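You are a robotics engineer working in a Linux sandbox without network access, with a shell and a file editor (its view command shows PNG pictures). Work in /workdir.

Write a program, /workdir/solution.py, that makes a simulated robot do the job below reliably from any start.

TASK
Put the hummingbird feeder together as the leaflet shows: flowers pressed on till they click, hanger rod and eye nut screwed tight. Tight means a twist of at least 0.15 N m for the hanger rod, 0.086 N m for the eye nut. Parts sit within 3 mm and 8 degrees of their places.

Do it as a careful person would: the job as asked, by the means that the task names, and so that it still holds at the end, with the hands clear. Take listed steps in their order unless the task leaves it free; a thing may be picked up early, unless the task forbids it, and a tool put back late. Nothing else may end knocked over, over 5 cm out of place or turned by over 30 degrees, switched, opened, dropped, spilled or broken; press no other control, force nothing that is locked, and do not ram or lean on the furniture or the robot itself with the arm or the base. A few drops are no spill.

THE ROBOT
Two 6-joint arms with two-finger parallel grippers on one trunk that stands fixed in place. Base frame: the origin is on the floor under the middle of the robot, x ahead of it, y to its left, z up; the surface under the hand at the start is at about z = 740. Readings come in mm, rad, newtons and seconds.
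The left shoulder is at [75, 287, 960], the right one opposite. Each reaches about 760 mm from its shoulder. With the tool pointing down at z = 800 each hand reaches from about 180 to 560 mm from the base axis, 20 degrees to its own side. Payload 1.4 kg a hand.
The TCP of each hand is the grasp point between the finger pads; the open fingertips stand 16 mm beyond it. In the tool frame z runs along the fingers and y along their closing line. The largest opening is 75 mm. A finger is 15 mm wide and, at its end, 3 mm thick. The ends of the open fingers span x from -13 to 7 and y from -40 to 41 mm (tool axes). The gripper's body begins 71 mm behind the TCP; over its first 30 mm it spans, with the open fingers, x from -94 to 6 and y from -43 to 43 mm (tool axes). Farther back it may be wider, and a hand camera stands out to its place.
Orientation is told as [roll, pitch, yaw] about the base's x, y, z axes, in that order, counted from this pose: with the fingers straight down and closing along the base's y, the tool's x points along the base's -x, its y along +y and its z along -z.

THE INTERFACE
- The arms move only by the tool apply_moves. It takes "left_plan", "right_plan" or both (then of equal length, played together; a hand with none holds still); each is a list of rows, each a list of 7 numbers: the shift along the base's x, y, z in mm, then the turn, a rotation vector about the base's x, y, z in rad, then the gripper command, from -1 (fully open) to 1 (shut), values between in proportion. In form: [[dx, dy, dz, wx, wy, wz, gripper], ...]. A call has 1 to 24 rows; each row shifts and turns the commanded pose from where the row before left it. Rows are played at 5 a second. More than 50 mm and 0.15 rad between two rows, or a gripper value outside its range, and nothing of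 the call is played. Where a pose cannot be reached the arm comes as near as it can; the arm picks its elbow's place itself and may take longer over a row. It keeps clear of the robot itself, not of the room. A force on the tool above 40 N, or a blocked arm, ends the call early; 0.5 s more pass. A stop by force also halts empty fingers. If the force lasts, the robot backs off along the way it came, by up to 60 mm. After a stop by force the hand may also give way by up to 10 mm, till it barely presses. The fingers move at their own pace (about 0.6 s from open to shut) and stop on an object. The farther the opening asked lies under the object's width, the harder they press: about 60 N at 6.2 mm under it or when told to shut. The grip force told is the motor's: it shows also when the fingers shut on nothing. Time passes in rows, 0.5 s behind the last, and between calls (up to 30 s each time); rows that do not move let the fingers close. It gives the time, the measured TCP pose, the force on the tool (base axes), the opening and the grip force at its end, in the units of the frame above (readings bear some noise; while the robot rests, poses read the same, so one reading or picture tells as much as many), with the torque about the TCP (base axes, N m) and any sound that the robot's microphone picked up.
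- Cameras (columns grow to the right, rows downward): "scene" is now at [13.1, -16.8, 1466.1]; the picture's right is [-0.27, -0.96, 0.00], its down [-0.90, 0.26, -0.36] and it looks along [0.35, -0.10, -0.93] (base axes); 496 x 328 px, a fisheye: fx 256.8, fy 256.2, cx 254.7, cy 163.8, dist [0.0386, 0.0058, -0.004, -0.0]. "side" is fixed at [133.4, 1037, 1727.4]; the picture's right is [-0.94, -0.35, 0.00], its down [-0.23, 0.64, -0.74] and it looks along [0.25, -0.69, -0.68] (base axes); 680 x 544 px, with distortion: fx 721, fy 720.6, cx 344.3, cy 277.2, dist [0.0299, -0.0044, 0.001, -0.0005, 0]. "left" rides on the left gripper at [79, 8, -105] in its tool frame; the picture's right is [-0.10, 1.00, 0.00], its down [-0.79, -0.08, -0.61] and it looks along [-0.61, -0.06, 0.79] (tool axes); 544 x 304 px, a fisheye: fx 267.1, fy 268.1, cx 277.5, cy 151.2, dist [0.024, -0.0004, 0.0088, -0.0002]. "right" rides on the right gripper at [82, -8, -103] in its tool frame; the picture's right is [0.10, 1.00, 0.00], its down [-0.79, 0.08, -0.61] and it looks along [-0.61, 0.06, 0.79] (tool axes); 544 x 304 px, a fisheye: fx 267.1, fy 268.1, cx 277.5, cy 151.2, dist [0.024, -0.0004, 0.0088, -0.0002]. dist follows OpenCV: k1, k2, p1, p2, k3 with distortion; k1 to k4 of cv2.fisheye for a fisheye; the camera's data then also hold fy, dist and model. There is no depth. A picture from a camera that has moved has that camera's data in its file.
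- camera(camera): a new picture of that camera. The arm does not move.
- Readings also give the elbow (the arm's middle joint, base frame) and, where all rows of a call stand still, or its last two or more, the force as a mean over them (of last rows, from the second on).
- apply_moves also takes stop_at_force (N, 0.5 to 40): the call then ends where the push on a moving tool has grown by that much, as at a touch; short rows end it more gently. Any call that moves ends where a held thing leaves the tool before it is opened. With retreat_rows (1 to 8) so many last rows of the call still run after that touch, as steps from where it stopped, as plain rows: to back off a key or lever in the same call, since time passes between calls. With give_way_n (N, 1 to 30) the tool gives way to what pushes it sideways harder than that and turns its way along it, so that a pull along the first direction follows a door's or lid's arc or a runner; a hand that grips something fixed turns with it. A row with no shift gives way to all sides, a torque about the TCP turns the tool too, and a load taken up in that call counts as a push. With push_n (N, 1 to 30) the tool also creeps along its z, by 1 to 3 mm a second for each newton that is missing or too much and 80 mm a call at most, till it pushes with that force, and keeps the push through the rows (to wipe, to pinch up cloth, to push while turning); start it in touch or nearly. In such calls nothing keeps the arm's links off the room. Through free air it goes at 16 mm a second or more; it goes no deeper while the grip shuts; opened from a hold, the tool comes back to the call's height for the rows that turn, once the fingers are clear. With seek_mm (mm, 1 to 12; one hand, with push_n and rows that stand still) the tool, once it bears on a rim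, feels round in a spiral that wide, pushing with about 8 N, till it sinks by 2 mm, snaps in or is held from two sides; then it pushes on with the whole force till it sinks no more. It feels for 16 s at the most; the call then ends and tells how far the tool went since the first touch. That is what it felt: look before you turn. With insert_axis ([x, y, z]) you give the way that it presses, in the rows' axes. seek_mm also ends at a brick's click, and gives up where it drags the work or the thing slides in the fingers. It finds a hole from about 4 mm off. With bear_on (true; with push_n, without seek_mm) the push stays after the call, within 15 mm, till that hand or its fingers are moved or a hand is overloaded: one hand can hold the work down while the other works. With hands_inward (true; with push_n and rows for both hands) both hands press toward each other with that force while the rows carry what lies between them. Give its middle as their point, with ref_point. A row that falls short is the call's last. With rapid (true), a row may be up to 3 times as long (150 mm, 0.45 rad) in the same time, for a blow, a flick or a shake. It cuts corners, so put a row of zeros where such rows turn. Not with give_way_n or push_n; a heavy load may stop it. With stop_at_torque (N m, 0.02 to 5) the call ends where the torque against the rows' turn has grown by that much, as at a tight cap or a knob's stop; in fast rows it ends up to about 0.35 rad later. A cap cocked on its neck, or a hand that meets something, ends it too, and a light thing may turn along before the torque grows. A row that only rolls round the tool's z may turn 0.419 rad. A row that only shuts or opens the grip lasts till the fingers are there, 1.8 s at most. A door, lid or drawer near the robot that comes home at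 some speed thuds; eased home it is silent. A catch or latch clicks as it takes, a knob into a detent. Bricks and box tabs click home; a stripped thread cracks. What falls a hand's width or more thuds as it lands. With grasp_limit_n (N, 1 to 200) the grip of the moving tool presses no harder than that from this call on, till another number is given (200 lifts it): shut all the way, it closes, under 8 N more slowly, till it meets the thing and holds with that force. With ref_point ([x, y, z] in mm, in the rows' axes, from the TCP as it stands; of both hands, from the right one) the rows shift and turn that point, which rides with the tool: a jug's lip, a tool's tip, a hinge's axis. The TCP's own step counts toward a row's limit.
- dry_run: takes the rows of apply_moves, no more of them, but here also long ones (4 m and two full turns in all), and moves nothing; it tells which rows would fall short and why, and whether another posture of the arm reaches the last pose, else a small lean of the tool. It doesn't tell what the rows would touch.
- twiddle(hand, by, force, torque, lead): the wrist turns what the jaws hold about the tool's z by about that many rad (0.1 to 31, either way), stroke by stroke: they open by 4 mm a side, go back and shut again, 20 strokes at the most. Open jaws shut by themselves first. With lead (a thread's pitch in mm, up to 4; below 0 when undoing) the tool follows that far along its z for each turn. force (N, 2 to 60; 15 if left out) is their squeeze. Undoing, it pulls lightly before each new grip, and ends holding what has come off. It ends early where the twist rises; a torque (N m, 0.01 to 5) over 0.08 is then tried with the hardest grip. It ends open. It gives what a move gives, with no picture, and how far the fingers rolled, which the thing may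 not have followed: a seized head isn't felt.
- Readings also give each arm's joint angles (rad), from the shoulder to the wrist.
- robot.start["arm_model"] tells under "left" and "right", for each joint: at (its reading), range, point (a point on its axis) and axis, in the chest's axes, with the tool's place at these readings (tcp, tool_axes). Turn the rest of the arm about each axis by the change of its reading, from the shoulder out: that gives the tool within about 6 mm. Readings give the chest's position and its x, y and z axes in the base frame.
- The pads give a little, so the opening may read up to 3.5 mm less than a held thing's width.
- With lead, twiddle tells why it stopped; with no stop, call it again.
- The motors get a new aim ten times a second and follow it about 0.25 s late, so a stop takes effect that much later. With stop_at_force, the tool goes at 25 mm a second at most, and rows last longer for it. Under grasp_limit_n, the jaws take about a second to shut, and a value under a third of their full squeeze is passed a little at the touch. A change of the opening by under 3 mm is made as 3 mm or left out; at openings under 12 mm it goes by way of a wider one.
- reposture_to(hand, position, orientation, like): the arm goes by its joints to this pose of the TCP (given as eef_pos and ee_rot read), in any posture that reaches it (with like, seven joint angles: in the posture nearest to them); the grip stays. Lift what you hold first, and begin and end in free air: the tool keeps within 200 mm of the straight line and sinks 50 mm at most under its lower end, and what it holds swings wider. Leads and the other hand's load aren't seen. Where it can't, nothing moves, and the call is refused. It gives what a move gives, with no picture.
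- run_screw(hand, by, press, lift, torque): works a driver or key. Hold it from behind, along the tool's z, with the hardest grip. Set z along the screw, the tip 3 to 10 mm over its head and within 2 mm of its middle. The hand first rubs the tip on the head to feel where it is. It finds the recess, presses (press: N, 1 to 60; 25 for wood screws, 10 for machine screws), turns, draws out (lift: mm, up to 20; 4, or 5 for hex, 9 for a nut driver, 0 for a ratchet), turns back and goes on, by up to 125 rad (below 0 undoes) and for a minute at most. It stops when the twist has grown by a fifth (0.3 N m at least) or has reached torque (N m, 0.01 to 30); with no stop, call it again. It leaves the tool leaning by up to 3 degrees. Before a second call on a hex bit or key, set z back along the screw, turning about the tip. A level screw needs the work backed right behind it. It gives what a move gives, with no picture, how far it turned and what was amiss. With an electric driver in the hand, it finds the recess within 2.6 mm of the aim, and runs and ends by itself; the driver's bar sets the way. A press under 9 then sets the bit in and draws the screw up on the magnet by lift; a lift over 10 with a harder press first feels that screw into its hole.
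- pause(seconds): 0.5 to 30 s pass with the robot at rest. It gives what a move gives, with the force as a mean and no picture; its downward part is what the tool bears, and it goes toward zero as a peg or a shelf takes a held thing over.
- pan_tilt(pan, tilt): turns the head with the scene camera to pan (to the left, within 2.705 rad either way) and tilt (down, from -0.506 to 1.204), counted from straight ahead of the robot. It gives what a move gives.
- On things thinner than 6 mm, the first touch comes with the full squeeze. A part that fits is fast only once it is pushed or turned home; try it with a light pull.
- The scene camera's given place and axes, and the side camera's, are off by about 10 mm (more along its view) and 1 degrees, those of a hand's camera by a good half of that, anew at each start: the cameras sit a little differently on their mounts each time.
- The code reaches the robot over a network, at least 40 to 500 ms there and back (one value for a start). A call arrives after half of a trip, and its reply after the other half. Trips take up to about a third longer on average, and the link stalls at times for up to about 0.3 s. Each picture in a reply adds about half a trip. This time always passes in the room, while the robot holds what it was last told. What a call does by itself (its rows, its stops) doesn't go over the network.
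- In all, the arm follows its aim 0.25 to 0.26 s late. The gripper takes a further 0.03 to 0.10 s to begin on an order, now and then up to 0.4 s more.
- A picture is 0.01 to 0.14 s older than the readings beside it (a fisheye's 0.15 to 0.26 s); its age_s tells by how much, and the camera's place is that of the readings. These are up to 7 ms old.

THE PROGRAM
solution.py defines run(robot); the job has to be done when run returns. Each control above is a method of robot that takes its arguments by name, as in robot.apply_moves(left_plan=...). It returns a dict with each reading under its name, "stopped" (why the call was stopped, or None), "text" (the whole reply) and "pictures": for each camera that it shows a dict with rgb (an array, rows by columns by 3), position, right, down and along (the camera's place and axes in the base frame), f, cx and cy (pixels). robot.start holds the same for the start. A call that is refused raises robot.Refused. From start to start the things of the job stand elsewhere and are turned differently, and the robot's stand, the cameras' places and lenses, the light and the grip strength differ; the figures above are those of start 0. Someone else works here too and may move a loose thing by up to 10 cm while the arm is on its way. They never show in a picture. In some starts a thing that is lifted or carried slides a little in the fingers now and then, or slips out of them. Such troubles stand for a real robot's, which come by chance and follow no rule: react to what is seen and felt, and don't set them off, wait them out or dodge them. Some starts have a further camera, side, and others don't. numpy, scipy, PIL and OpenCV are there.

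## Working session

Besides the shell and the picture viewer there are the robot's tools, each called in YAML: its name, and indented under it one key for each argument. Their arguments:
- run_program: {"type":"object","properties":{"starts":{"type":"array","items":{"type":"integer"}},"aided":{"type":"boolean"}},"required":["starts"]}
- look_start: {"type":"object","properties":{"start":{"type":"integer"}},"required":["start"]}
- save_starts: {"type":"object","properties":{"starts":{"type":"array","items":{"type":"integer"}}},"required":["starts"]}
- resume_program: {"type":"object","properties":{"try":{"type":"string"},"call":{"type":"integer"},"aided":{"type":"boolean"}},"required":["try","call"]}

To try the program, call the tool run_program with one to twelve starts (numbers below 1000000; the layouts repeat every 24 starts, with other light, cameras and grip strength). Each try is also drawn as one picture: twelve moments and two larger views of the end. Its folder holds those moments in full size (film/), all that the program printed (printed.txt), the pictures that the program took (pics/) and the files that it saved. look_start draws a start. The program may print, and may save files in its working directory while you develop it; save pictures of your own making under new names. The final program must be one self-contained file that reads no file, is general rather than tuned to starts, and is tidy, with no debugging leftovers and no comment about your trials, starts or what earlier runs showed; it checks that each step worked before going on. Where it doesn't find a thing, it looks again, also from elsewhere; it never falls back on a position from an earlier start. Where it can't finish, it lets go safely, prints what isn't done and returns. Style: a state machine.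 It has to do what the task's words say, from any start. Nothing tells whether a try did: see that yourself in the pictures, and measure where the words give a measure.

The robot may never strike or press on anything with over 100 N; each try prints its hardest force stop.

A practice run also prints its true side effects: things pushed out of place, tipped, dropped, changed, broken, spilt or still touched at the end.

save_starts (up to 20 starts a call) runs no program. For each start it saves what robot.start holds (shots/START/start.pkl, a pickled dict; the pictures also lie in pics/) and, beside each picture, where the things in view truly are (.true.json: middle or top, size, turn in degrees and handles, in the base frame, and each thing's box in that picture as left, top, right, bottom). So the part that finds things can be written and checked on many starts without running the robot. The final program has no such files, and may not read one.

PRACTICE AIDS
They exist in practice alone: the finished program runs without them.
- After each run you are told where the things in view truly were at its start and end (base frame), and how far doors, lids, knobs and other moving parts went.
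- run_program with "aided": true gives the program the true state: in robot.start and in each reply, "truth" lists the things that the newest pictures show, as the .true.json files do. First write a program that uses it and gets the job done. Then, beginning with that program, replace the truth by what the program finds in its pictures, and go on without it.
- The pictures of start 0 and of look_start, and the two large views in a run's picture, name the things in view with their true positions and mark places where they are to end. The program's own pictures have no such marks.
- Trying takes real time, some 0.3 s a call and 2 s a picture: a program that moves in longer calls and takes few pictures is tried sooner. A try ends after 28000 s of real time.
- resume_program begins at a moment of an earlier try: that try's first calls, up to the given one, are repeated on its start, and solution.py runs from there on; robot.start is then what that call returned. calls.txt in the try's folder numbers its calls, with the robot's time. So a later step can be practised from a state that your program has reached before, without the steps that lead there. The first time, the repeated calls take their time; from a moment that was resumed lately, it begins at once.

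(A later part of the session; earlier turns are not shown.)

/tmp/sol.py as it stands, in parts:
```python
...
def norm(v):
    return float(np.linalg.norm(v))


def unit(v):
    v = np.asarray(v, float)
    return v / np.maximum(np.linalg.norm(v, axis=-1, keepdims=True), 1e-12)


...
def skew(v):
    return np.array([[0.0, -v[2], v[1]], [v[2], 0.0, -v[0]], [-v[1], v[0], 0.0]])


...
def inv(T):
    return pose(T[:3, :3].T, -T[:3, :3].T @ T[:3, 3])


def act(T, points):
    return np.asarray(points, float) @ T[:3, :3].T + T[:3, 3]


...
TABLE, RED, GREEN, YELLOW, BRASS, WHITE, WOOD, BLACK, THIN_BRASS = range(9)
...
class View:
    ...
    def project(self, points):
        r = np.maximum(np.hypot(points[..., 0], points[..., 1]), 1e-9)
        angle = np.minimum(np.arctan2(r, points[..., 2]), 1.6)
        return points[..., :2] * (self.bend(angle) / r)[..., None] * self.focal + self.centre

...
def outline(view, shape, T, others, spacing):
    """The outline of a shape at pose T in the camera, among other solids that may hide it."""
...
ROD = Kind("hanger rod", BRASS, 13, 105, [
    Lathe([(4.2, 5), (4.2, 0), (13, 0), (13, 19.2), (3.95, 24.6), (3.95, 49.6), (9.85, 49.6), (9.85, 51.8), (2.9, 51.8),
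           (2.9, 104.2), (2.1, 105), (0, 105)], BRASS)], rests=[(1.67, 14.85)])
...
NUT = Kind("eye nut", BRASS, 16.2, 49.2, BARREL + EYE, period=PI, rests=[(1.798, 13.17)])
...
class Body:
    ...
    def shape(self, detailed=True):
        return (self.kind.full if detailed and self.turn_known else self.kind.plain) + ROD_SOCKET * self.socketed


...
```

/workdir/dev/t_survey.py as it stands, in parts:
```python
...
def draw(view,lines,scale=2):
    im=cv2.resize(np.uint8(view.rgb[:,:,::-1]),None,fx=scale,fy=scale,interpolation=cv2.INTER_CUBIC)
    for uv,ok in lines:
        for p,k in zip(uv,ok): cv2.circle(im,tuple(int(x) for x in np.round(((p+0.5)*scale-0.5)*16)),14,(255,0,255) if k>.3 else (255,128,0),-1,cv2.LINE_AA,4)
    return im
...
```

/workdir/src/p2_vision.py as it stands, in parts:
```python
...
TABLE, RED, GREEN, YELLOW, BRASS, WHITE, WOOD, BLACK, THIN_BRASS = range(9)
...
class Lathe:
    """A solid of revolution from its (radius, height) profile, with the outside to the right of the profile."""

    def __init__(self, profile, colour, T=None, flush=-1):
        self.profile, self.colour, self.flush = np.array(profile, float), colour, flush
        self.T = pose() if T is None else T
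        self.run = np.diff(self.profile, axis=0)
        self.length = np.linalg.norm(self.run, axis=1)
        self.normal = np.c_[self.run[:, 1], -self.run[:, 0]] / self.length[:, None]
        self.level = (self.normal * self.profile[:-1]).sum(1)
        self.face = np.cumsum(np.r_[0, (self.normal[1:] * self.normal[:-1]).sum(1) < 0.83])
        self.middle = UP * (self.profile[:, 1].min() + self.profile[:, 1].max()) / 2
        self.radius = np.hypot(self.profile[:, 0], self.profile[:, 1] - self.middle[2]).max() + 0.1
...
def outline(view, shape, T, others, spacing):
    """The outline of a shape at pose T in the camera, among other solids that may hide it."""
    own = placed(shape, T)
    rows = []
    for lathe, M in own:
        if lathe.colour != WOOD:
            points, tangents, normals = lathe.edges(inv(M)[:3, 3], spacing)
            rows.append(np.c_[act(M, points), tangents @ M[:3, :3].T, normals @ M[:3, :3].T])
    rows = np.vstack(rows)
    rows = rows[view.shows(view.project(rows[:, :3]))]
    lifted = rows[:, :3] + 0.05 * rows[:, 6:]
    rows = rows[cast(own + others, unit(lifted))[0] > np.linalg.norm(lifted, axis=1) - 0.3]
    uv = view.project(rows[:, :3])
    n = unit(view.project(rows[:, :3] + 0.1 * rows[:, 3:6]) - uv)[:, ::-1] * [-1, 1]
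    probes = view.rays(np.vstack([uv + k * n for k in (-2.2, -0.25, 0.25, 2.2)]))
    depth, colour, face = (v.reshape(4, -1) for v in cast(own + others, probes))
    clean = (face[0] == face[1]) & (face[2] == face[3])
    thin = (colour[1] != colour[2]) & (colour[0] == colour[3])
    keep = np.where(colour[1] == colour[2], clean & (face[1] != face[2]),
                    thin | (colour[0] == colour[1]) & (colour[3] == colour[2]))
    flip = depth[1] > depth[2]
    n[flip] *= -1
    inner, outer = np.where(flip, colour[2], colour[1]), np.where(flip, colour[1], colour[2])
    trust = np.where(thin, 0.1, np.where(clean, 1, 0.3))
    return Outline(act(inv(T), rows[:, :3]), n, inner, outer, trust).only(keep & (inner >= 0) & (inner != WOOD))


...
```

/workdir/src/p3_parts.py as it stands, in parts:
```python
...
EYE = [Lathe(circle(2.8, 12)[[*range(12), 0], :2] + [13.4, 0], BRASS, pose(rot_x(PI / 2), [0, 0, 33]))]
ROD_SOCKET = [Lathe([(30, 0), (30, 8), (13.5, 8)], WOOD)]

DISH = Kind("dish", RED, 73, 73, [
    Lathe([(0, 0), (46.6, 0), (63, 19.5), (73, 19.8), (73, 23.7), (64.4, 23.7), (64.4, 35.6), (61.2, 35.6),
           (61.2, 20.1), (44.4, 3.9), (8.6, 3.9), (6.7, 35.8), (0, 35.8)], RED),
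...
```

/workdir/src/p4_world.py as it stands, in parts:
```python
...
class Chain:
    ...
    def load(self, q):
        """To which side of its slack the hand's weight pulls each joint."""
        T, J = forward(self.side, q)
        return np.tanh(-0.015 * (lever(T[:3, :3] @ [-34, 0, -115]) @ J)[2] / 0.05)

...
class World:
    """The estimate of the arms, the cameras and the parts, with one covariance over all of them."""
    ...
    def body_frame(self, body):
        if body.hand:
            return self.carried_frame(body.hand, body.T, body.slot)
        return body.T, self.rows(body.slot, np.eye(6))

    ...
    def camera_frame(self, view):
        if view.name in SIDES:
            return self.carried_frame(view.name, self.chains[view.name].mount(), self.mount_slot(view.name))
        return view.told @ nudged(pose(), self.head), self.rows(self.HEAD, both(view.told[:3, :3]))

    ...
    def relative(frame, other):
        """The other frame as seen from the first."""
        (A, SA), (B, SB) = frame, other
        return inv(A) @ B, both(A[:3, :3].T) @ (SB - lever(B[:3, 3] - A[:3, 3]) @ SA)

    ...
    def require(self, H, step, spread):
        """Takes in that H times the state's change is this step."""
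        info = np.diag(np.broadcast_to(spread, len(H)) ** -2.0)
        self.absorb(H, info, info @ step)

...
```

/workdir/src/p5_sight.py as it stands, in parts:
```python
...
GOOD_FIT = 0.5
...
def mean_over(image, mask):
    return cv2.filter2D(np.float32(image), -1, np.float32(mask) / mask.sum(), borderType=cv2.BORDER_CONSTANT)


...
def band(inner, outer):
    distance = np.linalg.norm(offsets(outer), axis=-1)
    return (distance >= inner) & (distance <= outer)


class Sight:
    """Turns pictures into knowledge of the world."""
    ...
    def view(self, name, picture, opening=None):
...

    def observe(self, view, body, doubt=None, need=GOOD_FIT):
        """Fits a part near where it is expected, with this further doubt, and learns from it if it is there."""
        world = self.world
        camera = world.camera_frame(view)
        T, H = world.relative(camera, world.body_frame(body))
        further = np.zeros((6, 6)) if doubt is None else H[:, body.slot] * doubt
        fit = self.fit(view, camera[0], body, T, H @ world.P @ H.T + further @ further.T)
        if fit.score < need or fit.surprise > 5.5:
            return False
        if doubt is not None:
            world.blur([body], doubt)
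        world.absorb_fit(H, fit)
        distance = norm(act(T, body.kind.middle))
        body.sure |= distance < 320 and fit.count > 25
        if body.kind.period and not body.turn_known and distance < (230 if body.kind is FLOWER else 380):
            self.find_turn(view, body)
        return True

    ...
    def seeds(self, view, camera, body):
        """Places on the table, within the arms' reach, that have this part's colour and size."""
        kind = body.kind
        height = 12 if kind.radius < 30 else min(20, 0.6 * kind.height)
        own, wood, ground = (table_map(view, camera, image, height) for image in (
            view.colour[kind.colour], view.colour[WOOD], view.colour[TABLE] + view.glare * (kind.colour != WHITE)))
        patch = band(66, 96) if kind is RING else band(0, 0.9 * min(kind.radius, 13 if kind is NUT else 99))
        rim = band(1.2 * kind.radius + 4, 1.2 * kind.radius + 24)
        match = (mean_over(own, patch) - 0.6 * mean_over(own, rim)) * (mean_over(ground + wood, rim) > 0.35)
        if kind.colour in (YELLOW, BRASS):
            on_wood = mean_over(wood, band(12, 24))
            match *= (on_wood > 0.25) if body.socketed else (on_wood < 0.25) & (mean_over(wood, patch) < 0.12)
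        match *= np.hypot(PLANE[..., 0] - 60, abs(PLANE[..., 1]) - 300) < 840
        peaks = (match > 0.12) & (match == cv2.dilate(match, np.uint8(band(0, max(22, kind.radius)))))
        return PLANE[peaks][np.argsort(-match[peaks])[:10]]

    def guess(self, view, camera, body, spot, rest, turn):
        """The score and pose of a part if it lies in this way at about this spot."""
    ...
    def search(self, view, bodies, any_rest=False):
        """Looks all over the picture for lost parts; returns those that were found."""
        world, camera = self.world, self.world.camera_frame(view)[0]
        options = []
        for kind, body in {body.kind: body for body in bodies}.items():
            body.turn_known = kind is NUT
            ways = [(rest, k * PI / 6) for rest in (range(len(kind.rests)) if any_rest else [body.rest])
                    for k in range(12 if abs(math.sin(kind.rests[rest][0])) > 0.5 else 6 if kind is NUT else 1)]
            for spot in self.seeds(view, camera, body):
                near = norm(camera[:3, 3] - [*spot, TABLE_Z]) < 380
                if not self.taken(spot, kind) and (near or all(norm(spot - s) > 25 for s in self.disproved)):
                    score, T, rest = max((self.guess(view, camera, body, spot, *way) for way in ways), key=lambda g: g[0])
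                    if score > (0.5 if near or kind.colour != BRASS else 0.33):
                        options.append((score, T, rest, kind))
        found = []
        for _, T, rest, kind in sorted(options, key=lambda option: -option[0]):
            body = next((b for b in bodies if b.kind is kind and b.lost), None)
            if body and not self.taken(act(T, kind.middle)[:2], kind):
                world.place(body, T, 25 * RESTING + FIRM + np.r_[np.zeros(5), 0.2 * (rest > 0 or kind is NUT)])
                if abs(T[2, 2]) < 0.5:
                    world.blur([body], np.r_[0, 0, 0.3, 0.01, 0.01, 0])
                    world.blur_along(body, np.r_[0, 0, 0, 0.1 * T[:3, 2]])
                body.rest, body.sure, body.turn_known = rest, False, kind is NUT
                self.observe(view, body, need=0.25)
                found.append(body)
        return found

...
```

```bash
cd /workdir; python - <<'E'
s=open('src/p5_sight.py').read()
s=s.replace("""        on_wood = mean_over(wood, band(12, 24))
        match *= (on_wood > 0.25) if body.socketed else (on_wood < 0.25) & (mean_over(wood, patch) < 0.12)
""","""        if kind.colour in (YELLOW, BRASS):
            on_wood = mean_over(wood, band(12, 24))
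            match *= (on_wood > 0.25) if body.socketed else (on_wood < 0.25) & (mean_over(wood, patch) < 0.12)
""")
open('src/p5_sight.py','w').write(s)
E
cd dev; cat > t_rod.py <<'E'
from t_survey import *
ims=[]
for st in sys.argv[1:]:
    L=load(f'/workdir/runs/011_start{st}'); w=World(L[0][2]); S=Sight(w); truth=L[-1][2]['truth']
    for b in w.bodies: b.rest=int(b.kind is NUT); b.socketed=b.kind is ROD; b.turn_known=b.kind is NUT
    p=[r['pictures']['scene'] for n,k,r in L[1:] if 'scene' in r.get('pictures',{})][0]; v=S.view('scene',pic(p)); cam=w.camera_frame(v)[0]; b=w.bodies[8]
    t=[t for t in truth if t['name']=='hanger rod'][0]; u=v.project(act(inv(cam),t['centre'])).astype(int)
    for spot in S.seeds(v,cam,b):
        sc,T,_=S.guess(v,cam,b,spot,0,0); print(st,spot-t['centre'][:2],round(sc,2),T[:2,3]-t['centre'][:2])
        line=outline(v,b.shape(),inv(cam)@T,[],4); im=draw(v,[(v.project(act(inv(cam)@T,line.points)),line.trust)],6)
        if norm(spot-t['centre'][:2])<90: ims.append(im[u[1]*6-140:u[1]*6+160,u[0]*6-120:u[0]*6+120])
cv2.imwrite('/tmp/m.png',np.hstack(ims[:7]))
E
rm -f /tmp/m.png; python t_rod.py 28 31 37
```

```text
28 [16. 11.] 0.49 [15.5 10.1]
28 [ 52. -49.] 0.15 [ 51.2 -55.1]
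31 [-26. -26.] 0.42 [-27.4 -23.9]
31 [-46. -94.] 0.15 [-48.3 -96. ]
37 [27. 12.] 0.53 [25.8 12.8]
37 [ 19. -68.] 0.13 [ 18.5 -69.5]
```

View /tmp/m.png

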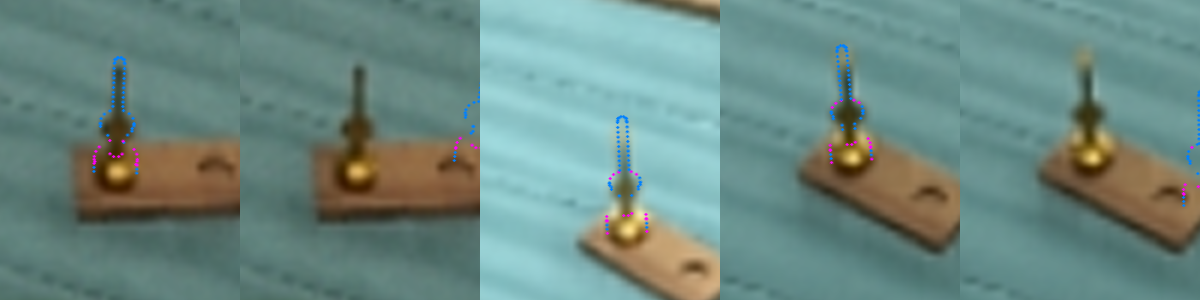

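```bash
cd /workdir; python - <<'E'
s=open('src/p5_sight.py').read()
s=s.replace("""                self.observe(view, body, need=0.25)
""","""                seen, H = world.relative(world.camera_frame(view), world.body_frame(body))
                across = skew(unit(seen[:3, 3]))
                world.require(across @ H[:3], np.zeros(3), norm(seen[:3, 3]) / view.focal[0])
                self.observe(view, body)
""").replace(", need=GOOD_FIT):","):").replace("fit.score < need","fit.score < GOOD_FIT")
open('src/p5_sight.py','w').write(s)
E
cd dev; python t_survey.py 25 28 31 33 35 37 40 42 43 45 46 47 | sed 's/flow:/f/g' | cut -c1-190
```

```text
25 head dish:LOST ring:-10,12 cove:171,67 f0,20 f9,17 f4,17 f3,13 f2,14 hang:LOST guar:-15,11 moat:-4,19 nut:-50,220/-36
25 4s dish:-198,-52 ring:-5,9/1 cove:188,66 f3,15 f10,12 f5,12 f4,9 f3,11 rod:-46,-24 guar:-10,9 moat:-1,14 nut:-45,216/-36 0/0 9/10 2/3 3/6 2/3 4/7 2/3 3/4 5/7 4/7
28 head dish:3,4 ring:-1,4 cove:6,5 f7,4 f5,7 f4,8 f7,3 f4,7 rod:0,7 guar:-3,6 moat:7,4 nut:-2,8/5
28 3s dish:0,5 ring:-3,5/1 cove:3,7/1 f6,6 f1,8 f1,10 f5,4 f1,9 rod:-4,7 guar:-7,5 moat:7,6 nut:-6,8/3 0/0 12/12 6/6 5/6 3/3 5/5 7/7 5/6 4/4 6/6
31 head dish:1,-4 ring:1,-5 cove:-1,-4 f-1,-4 f-1,-5 f-1,-3 f-1,-4 f-1,-4 hang:LOST guar:-25,-35 moat:-2,-3 nut:111,247/148
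31 4s dish:1,-5 ring:3,-6/-1 cove:-1,-5/-1 f-0,-6 f-2,-6 f-2,-4 f-1,-5 f-0,-4 hang:LOST guar:-22,-36 moat:-3,-4 nut:113,245/148 0/0 9/11 3/5 2/5 3/3 5/7 6/7 4/5 3/3 4/5
33 head dish:0,7 ring:-2,6 cove:2,6 f3,8 f2,4 f1,9 f4,6 f2,3 rod:23,28 guar:-3,6 moat:3,5 nut:-70,-573/-99
33 3s dish:0,4 ring:-0,3/1 cove:2,3/-4 f3,4 f1,2 f1,5 f3,3 f1,1 rod:-3,4 guar:-2,4 moat:2,2 nut:-79,-571/-91 0/0 10/11 4/4 4/5 5/5 8/9 6/7 3/4 7/7 6/6
left mount False [-4.6  7.9  5.8  0.6 -9.4 -3.1]
35 head dish:-2,-3 ring:-0,-5 cove:-1,-5 f-2,-4 f-2,-5 f-2,-6 f-3,-5 fLOST rod:4,-7 guar:3,-3 ant :LOST nut:4,-6/-13
35 4s dish:0,-2 ring:3,-4/-0 cove:0,-4 f-0,-3 f0,-4 f-0,-5 f-1,-4 f-1,-7 rod:4,-4 guar:5,-2 moat:-3,-2 nut:4,-7/-3 0/0 8/10 4/4 5/6 3/3 5/6 4/4 5/5 4/4 5/5
37 head dish:-1,1 ring:-2,1 cove:-0,1 f0,1 f-0,2 f0,2 f-0,1 f0,2 rod:1,2 guar:-0,2 moat:-1,2 nut:-1,1/-5
37 3s dish:-1,1 ring:-1,1/-0 cove:0,1/1 f0,1 f-0,1 f-0,1 f0,1 f1,1 rod:-2,1 guar:-0,1 moat:-1,1 nut:-2,1/-1 0/0 12/12 5/5 4/5 3/3 6/7 7/7 4/4 5/5 4/4
40 head dish:-270,-472 ring:-5,0 cove:249,475 f-3,1 f-4,2 f-4,2 f-4,2 f-3,2 rod:-4,2 guar:-3,2 moat:-4,2 nut:-55,-123/-80
40 3s dish:-266,-476 ring:-7,5/1 cove:248,481 f-4,5 f-3,7 f0,7 f0,6 f1,5 rod:-9,7 guar:-10,7 moat:-1,5 nut:-59,-116/-80 0/0 8/11 2/5 4/5 2/4 5/7 3/5 0/3 1/3 2/8
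42 head dish:LOST ring:-1,-4 cove:69,173 f-3,-3 f-3,-5 f-4,-5 f-3,-4 f-3,-4 rod:-11,-12 guar:1,-4 moat:-4,-5 nut:125,160/87
42 3s dish:LOST ring:-2,-4/-1 cove:93,176 f-6,-3 f-7,-5 f-7,-5 f-5,-5 f-6,-4 rod:-3,-8 guar:1,-4 moat:-7,-6 nut:125,160/87 0/0 8/10 2/3 3/5 1/2 3/4 3/5 5/6 2/3 4/5
43 head dish:-7,-5 ring:-5,-7 cove:-7,-3 f-11,-4 f-8,-1 f-8,-4 f-9,-1 fLOST rod:-2,-9 guar:-1,-8 ant :LOST nut:-9,-6/3
43 4s dish:-7,-7 ring:-4,-9/-1 cove:-8,-4/-1 f-13,-7 f-9,-3 f-9,-6 f-10,-3 f418,184 rod:-7,-11 guar:1,-10 ant :LOST nut:-8,-9/0 0/0 8/10 4/4 3/3 4/4 5/5 6/7 5/6 2/2 4/4
45 head dish:LOST ring:-4,0 cove:212,98 f-2,2 f-2,3 f-2,3 f-2,4 f-3,4 hang:LOST guar:-4,1 moat:-2,4 nut:0,177/-127
45 4s dish:LOST ring:-0,0/-0 cove:215,97 f-0,0 f-0,0 f-1,0 f-1,0 f-0,0 rod:-1,-1 guar:1,1 moat:-1,1 nut:11,182/-131 0/0 9/10 2/4 2/3 1/2 5/6 2/3 4/4 3/4 7/8
46 head dish:-3,4 ring:-6,2 cove:0,5 f1,2 f-1,4 f-1,4 f-2,4 f-1,3 rod:-12,1 guar:-5,3 moat:-2,4 nut:-6,3/10
46 3s dish:-3,2 ring:-5,1/1 cove:-1,2 f-1,0 f-2,2 f-2,2 f-3,3 f-3,2 rod:-11,1 guar:-5,3 moat:-2,2 nut:-4,1/1 0/0 11/12 5/5 3/4 2/2 7/7 7/7 6/6 4/4 7/7
47 head dish:-1,1 ring:-2,0 cove:1,0 f1,1 f0,1 f0,2 f1,2 f0,2 rod:-2,-0 guar:-1,1 moat:-1,2 nut:52,-94/-148
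47 3s dish:0,1 ring:-0,1/0 cove:1,1/-8 f1,2 f1,2 f1,3 f1,2 f0,2 rod:-0,3 guar:-0,2 moat:1,2 nut:53,-93/-148 0/0 10/11 5/5 6/7 4/4 7/7 4/6 3/3 4/4 7/7
```

```bash
cd /workdir; python - <<'E'
s=open('src/p2_vision.py').read()
s=s.replace("if lathe.colour != WOOD:","if lathe.colour >= 0:").replace(" & (inner >= 0) & (inner != WOOD))"," & (inner >= 0))")
s=s.replace('''with the outside to the right of the profile."""''','''with the outside to the right of the profile.

    One of colour -1 hides what is behind it but has no edges that can be relied on.
    """''')
open('src/p2_vision.py','w').write(s)
s=open('src/p3_parts.py').read()
s=s.replace("(13.5, 8)], WOOD)","(13.5, 8)], -1)")
s=s.replace("""    Lathe([(0, 0), (46.6, 0), (63, 19.5), (73, 19.8),""","""    Lathe([(0, 0), (46.6, 0), (63, 19.5)], -1),
    Lathe([(63, 19.5), (73, 19.8),""")
open('src/p3_parts.py','w').write(s)
E
cd dev; cat > t_red.py <<'E'
from t_survey import *
for st in sys.argv[1:]:
  for k in (0,1):
    L=load(f'/workdir/runs/011_start{st}'); w=World(L[0][2]); S=Sight(w); truth=L[-1][2]['truth']
    for b in w.bodies: b.rest=int(b.kind is NUT); b.socketed=b.kind is ROD; b.turn_known=b.kind is NUT
    p=[r['pictures']['scene'] for n,_,r in L[1:] if 'scene' in r.get('pictures',{})][k]; v=S.view('scene',pic(p)); cam=w.camera_frame(v)[0]; o=[]
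    for b in (w.bodies[0],w.bodies[2],w.bodies[8],w.bodies[9]):
      for spot in S.seeds(v,cam,b):
        t=min(truth,key=lambda t:norm(spot-t['centre'][:2])); d=norm(spot-t['centre'][:2])
        o.append(b.kind.name[-4:]+'@'+(t['name'][-4:] if d<50 else '?')+':%.0f'%(100*S.guess(v,cam,b,spot,0,0)[0]))
    print(st,*o)
E
python t_red.py 25 31 35 40 42 45
```

```text
25 dish@dish:87 dish@over:50 over@dish:90 over@over:86  rod@ rod:47  rod@?:13 uard@uard:86 uard@?:33 uard@?:41 uard@?:39 uard@?:27 uard@?:34 uard@?:30 uard@?:30 uard@?:30 uard@?:26
25 dish@dish:89 dish@over:47 over@dish:92 over@over:85  rod@ rod:47  rod@?:13 uard@uard:86 uard@?:50 uard@?:38 uard@?:43 uard@?:33 uard@?:41 uard@?:39 uard@?:34 uard@?:30 uard@?:28
31 dish@dish:87 dish@over:48 over@over:91 over@dish:90  rod@ rod:44  rod@?:16 uard@?:75 uard@?:39 uard@?:38 uard@?:30 uard@?:32 uard@?:33 uard@?:30 uard@?:37 uard@?:29 uard@?:31
31 dish@dish:86 dish@over:44 over@dish:93 over@over:90  rod@ rod:52  rod@?:13 uard@?:76 uard@?:44 uard@?:41 uard@?:34 uard@?:28 uard@?:37 uard@?:39 uard@?:31 uard@?:29 uard@?:27
35 dish@over:43 dish@dish:54 over@over:73 over@dish:63  rod@ rod:46  rod@?:25  rod@?:13 uard@uard:86 uard@?:36 uard@?:32 uard@?:37 uard@?:28 uard@?:28 uard@?:28 uard@dish:40 uard@?:30 uard@?:27
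35 dish@over:44 dish@dish:59 over@over:75 over@dish:70  rod@ rod:49  rod@?:22 uard@uard:85 uard@?:36 uard@?:30 uard@?:37 uard@?:31 uard@?:28 uard@?:29 uard@?:30 uard@?:29 uard@?:36
40 dish@dish:87 dish@over:52 over@dish:90 over@over:89  rod@ rod:43  rod@?:16 uard@uard:87 uard@?:28 uard@?:36 uard@?:36 uard@?:31 uard@?:27 uard@?:30 uard@?:30 uard@?:30 uard@?:37
40 dish@dish:84 dish@over:53 over@dish:61 over@over:87  rod@ rod:44  rod@?:15 uard@uard:87 uard@?:40 uard@?:40 uard@?:33 uard@?:26 uard@?:31 uard@?:29 uard@?:30 uard@?:37 uard@?:32
42 dish@dish:88 dish@over:35 dish@?:27 over@dish:92 over@over:86 over@?:43  rod@ rod:48  rod@?:14 uard@uard:85 uard@?:39 uard@?:31 uard@?:34 uard@?:37 uard@?:38 uard@?:37 uard@?:34 uard@?:32 uard@?:28
42 dish@dish:85 dish@over:50 dish@?:27 over@dish:93 over@over:84 over@?:43  rod@ rod:47  rod@?:14 uard@uard:85 uard@?:42 uard@?:39 uard@?:37 uard@?:33 uard@?:38 uard@?:37 uard@?:42 uard@?:30 uard@?:29
45 dish@dish:86 dish@over:41 over@dish:91 over@over:73  rod@ rod:46  rod@?:15 uard@uard:85 uard@?:49 uard@?:39 uard@?:23 uard@?:26 uard@?:32 uard@?:35 uard@?:29 uard@?:27 uard@?:39
45 dish@dish:88 dish@over:43 over@dish:93 over@over:71  rod@ rod:47  rod@?:16 uard@uard:85 uard@?:51 uard@?:39 uard@?:24 uard@?:38 uard@?:36 uard@?:27 uard@?:27 uard@?:14
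```

```bash
cd /workdir && ls -la . src dev runs | head -120 && wc -l src/*.py
```

```text
.:
total 48
drwxr-xr-x  8 agent agent 4096 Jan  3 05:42 .
drwxr-xr-x 22 root  root  4096 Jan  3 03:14 ..
drwxr-xr-x  2 agent agent 4096 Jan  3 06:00 dev
drwxr-xr-x  2 agent agent 4096 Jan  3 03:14 pics
drwxr-xr-x 27 agent agent 4096 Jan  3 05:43 runs
drwxr-xr-x 26 agent agent 4096 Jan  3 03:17 shots
-rw-r--r--  1 agent agent 8303 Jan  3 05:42 solution.py
drwxr-xr-x  2 agent agent 4096 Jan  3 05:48 src
drwxr-xr-x  3 agent agent 4096 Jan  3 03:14 start0

dev:
total 163524
drwxr-xr-x 2 agent agent     4096 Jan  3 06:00 .
drwxr-xr-x 8 agent agent     4096 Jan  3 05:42 ..
-rw-r--r-- 1 agent agent     8060 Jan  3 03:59 W.pkl
-rw-r--r-- 1 agent agent     1914 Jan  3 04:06 armerr.py
-rw-r--r-- 1 agent agent     2302 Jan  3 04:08 armerr2.py
-rw-r--r-- 1 agent agent      999 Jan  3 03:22 base0.py
-rw-r--r-- 1 agent agent      409 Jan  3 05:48 build.py
-rw-r--r-- 1 agent agent 83661673 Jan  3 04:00 bundle.pkl
-rw-r--r-- 1 agent agent     5282 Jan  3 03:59 bundle.py
-rw-r--r-- 1 agent agent     3123 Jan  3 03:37 camfit.py
-rw-r--r-- 1 agent agent      620 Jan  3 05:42 devlog.py
-rw-r--r-- 1 agent agent     2962 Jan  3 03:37 finger.pkl
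-rw-r--r-- 1 agent agent     3790 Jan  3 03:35 fingerfit.py
-rw-r--r-- 1 agent agent 83651256 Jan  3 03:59 frames.pkl
-rw-r--r-- 1 agent agent     1896 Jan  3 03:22 head.py
-rw-r--r-- 1 agent agent     2325 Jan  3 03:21 kin.py
-rw-r--r-- 1 agent agent     1321 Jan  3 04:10 kp.py
-rw-r--r-- 1 agent agent      285 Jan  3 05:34 lay.py
-rw-r--r-- 1 agent agent      386 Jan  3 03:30 logger.py
-rw-r--r-- 1 agent agent      813 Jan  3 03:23 mont.py
-rw-r--r-- 1 agent agent     1054 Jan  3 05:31 press.py
-rw-r--r-- 1 agent agent      454 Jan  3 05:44 replay.py
-rw-r--r-- 1 agent agent     3377 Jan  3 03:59 shapes_par.py
-rw-r--r-- 1 agent agent     1055 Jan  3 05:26 slip.py
-rw-r--r-- 1 agent agent     1450 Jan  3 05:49 t_brass.py
-rw-r--r-- 1 agent agent      736 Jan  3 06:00 t_red.py
-rw-r--r-- 1 agent agent      925 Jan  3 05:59 t_rod.py
-rw-r--r-- 1 agent agent     2583 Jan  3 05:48 t_survey.py
-rw-r--r-- 1 agent agent     1246 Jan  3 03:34 vis0.py
-rw-r--r-- 1 agent agent     8275 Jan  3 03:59 vis1.py

runs:
total 108
drwxr-xr-x 27 agent agent 4096 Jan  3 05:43 .
drwxr-xr-x  8 agent agent 4096 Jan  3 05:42 ..
drwxr-xr-x  4 agent agent 4096 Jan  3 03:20 003_start0
drwxr-xr-x  4 agent agent 4096 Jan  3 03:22 004_start0
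drwxr-xr-x  4 agent agent 4096 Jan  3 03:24 005_start0
drwxr-xr-x  4 agent agent 4096 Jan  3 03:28 006_start0
drwxr-xr-x  4 agent agent 4096 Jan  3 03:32 007_start0
drwxr-xr-x  4 agent agent 4096 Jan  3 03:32 007_start21
drwxr-xr-x  4 agent agent 4096 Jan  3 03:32 007_start3
drwxr-xr-x  4 agent agent 4096 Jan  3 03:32 007_start6
drwxr-xr-x  4 agent agent 4096 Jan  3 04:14 008_start0
drwxr-xr-x  4 agent agent 4096 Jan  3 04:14 008_start21
drwxr-xr-x  4 agent agent 4096 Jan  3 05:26 009_start0
drwxr-xr-x  4 agent agent 4096 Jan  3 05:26 009_start21
drwxr-xr-x  4 agent agent 4096 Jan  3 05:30 010_start0
drwxr-xr-x  4 agent agent 4096 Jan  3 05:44 011_start25
drwxr-xr-x  4 agent agent 4096 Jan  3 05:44 011_start28
drwxr-xr-x  4 agent agent 4096 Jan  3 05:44 011_start31
drwxr-xr-x  4 agent agent 4096 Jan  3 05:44 011_start33
drwxr-xr-x  4 agent agent 4096 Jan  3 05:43 011_start35
drwxr-xr-x  4 agent agent 4096 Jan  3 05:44 011_start37
drwxr-xr-x  4 agent agent 4096 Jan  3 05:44 011_start40
drwxr-xr-x  4 agent agent 4096 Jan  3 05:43 011_start42
drwxr-xr-x  4 agent agent 4096 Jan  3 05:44 011_start43
drwxr-xr-x  4 agent agent 4096 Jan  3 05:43 011_start45
drwxr-xr-x  4 agent agent 4096 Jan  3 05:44 011_start46
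drwxr-xr-x  4 agent agent 4096 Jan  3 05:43 011_start47

src:
total 60
drwxr-xr-x 2 agent agent  4096 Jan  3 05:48 .
drwxr-xr-x 8 agent agent  4096 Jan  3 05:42 ..
-rw-r--r-- 1 agent agent  6328 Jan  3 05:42 p1_geometry.py
-rw-r--r-- 1 agent agent 19192 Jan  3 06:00 p2_vision.py
-rw-r--r-- 1 agent agent  3991 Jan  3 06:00 p3_parts.py
-rw-r--r-- 1 agent agent  7260 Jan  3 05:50 p4_world.py
-rw-r--r-- 1 agent agent 10903 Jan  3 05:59 p5_sight.py
  194 src/p1_geometry.py
  348 src/p2_vision.py
   74 src/p3_parts.py
  172 src/p4_world.py
  200 src/p5_sight.py
  988 total
```

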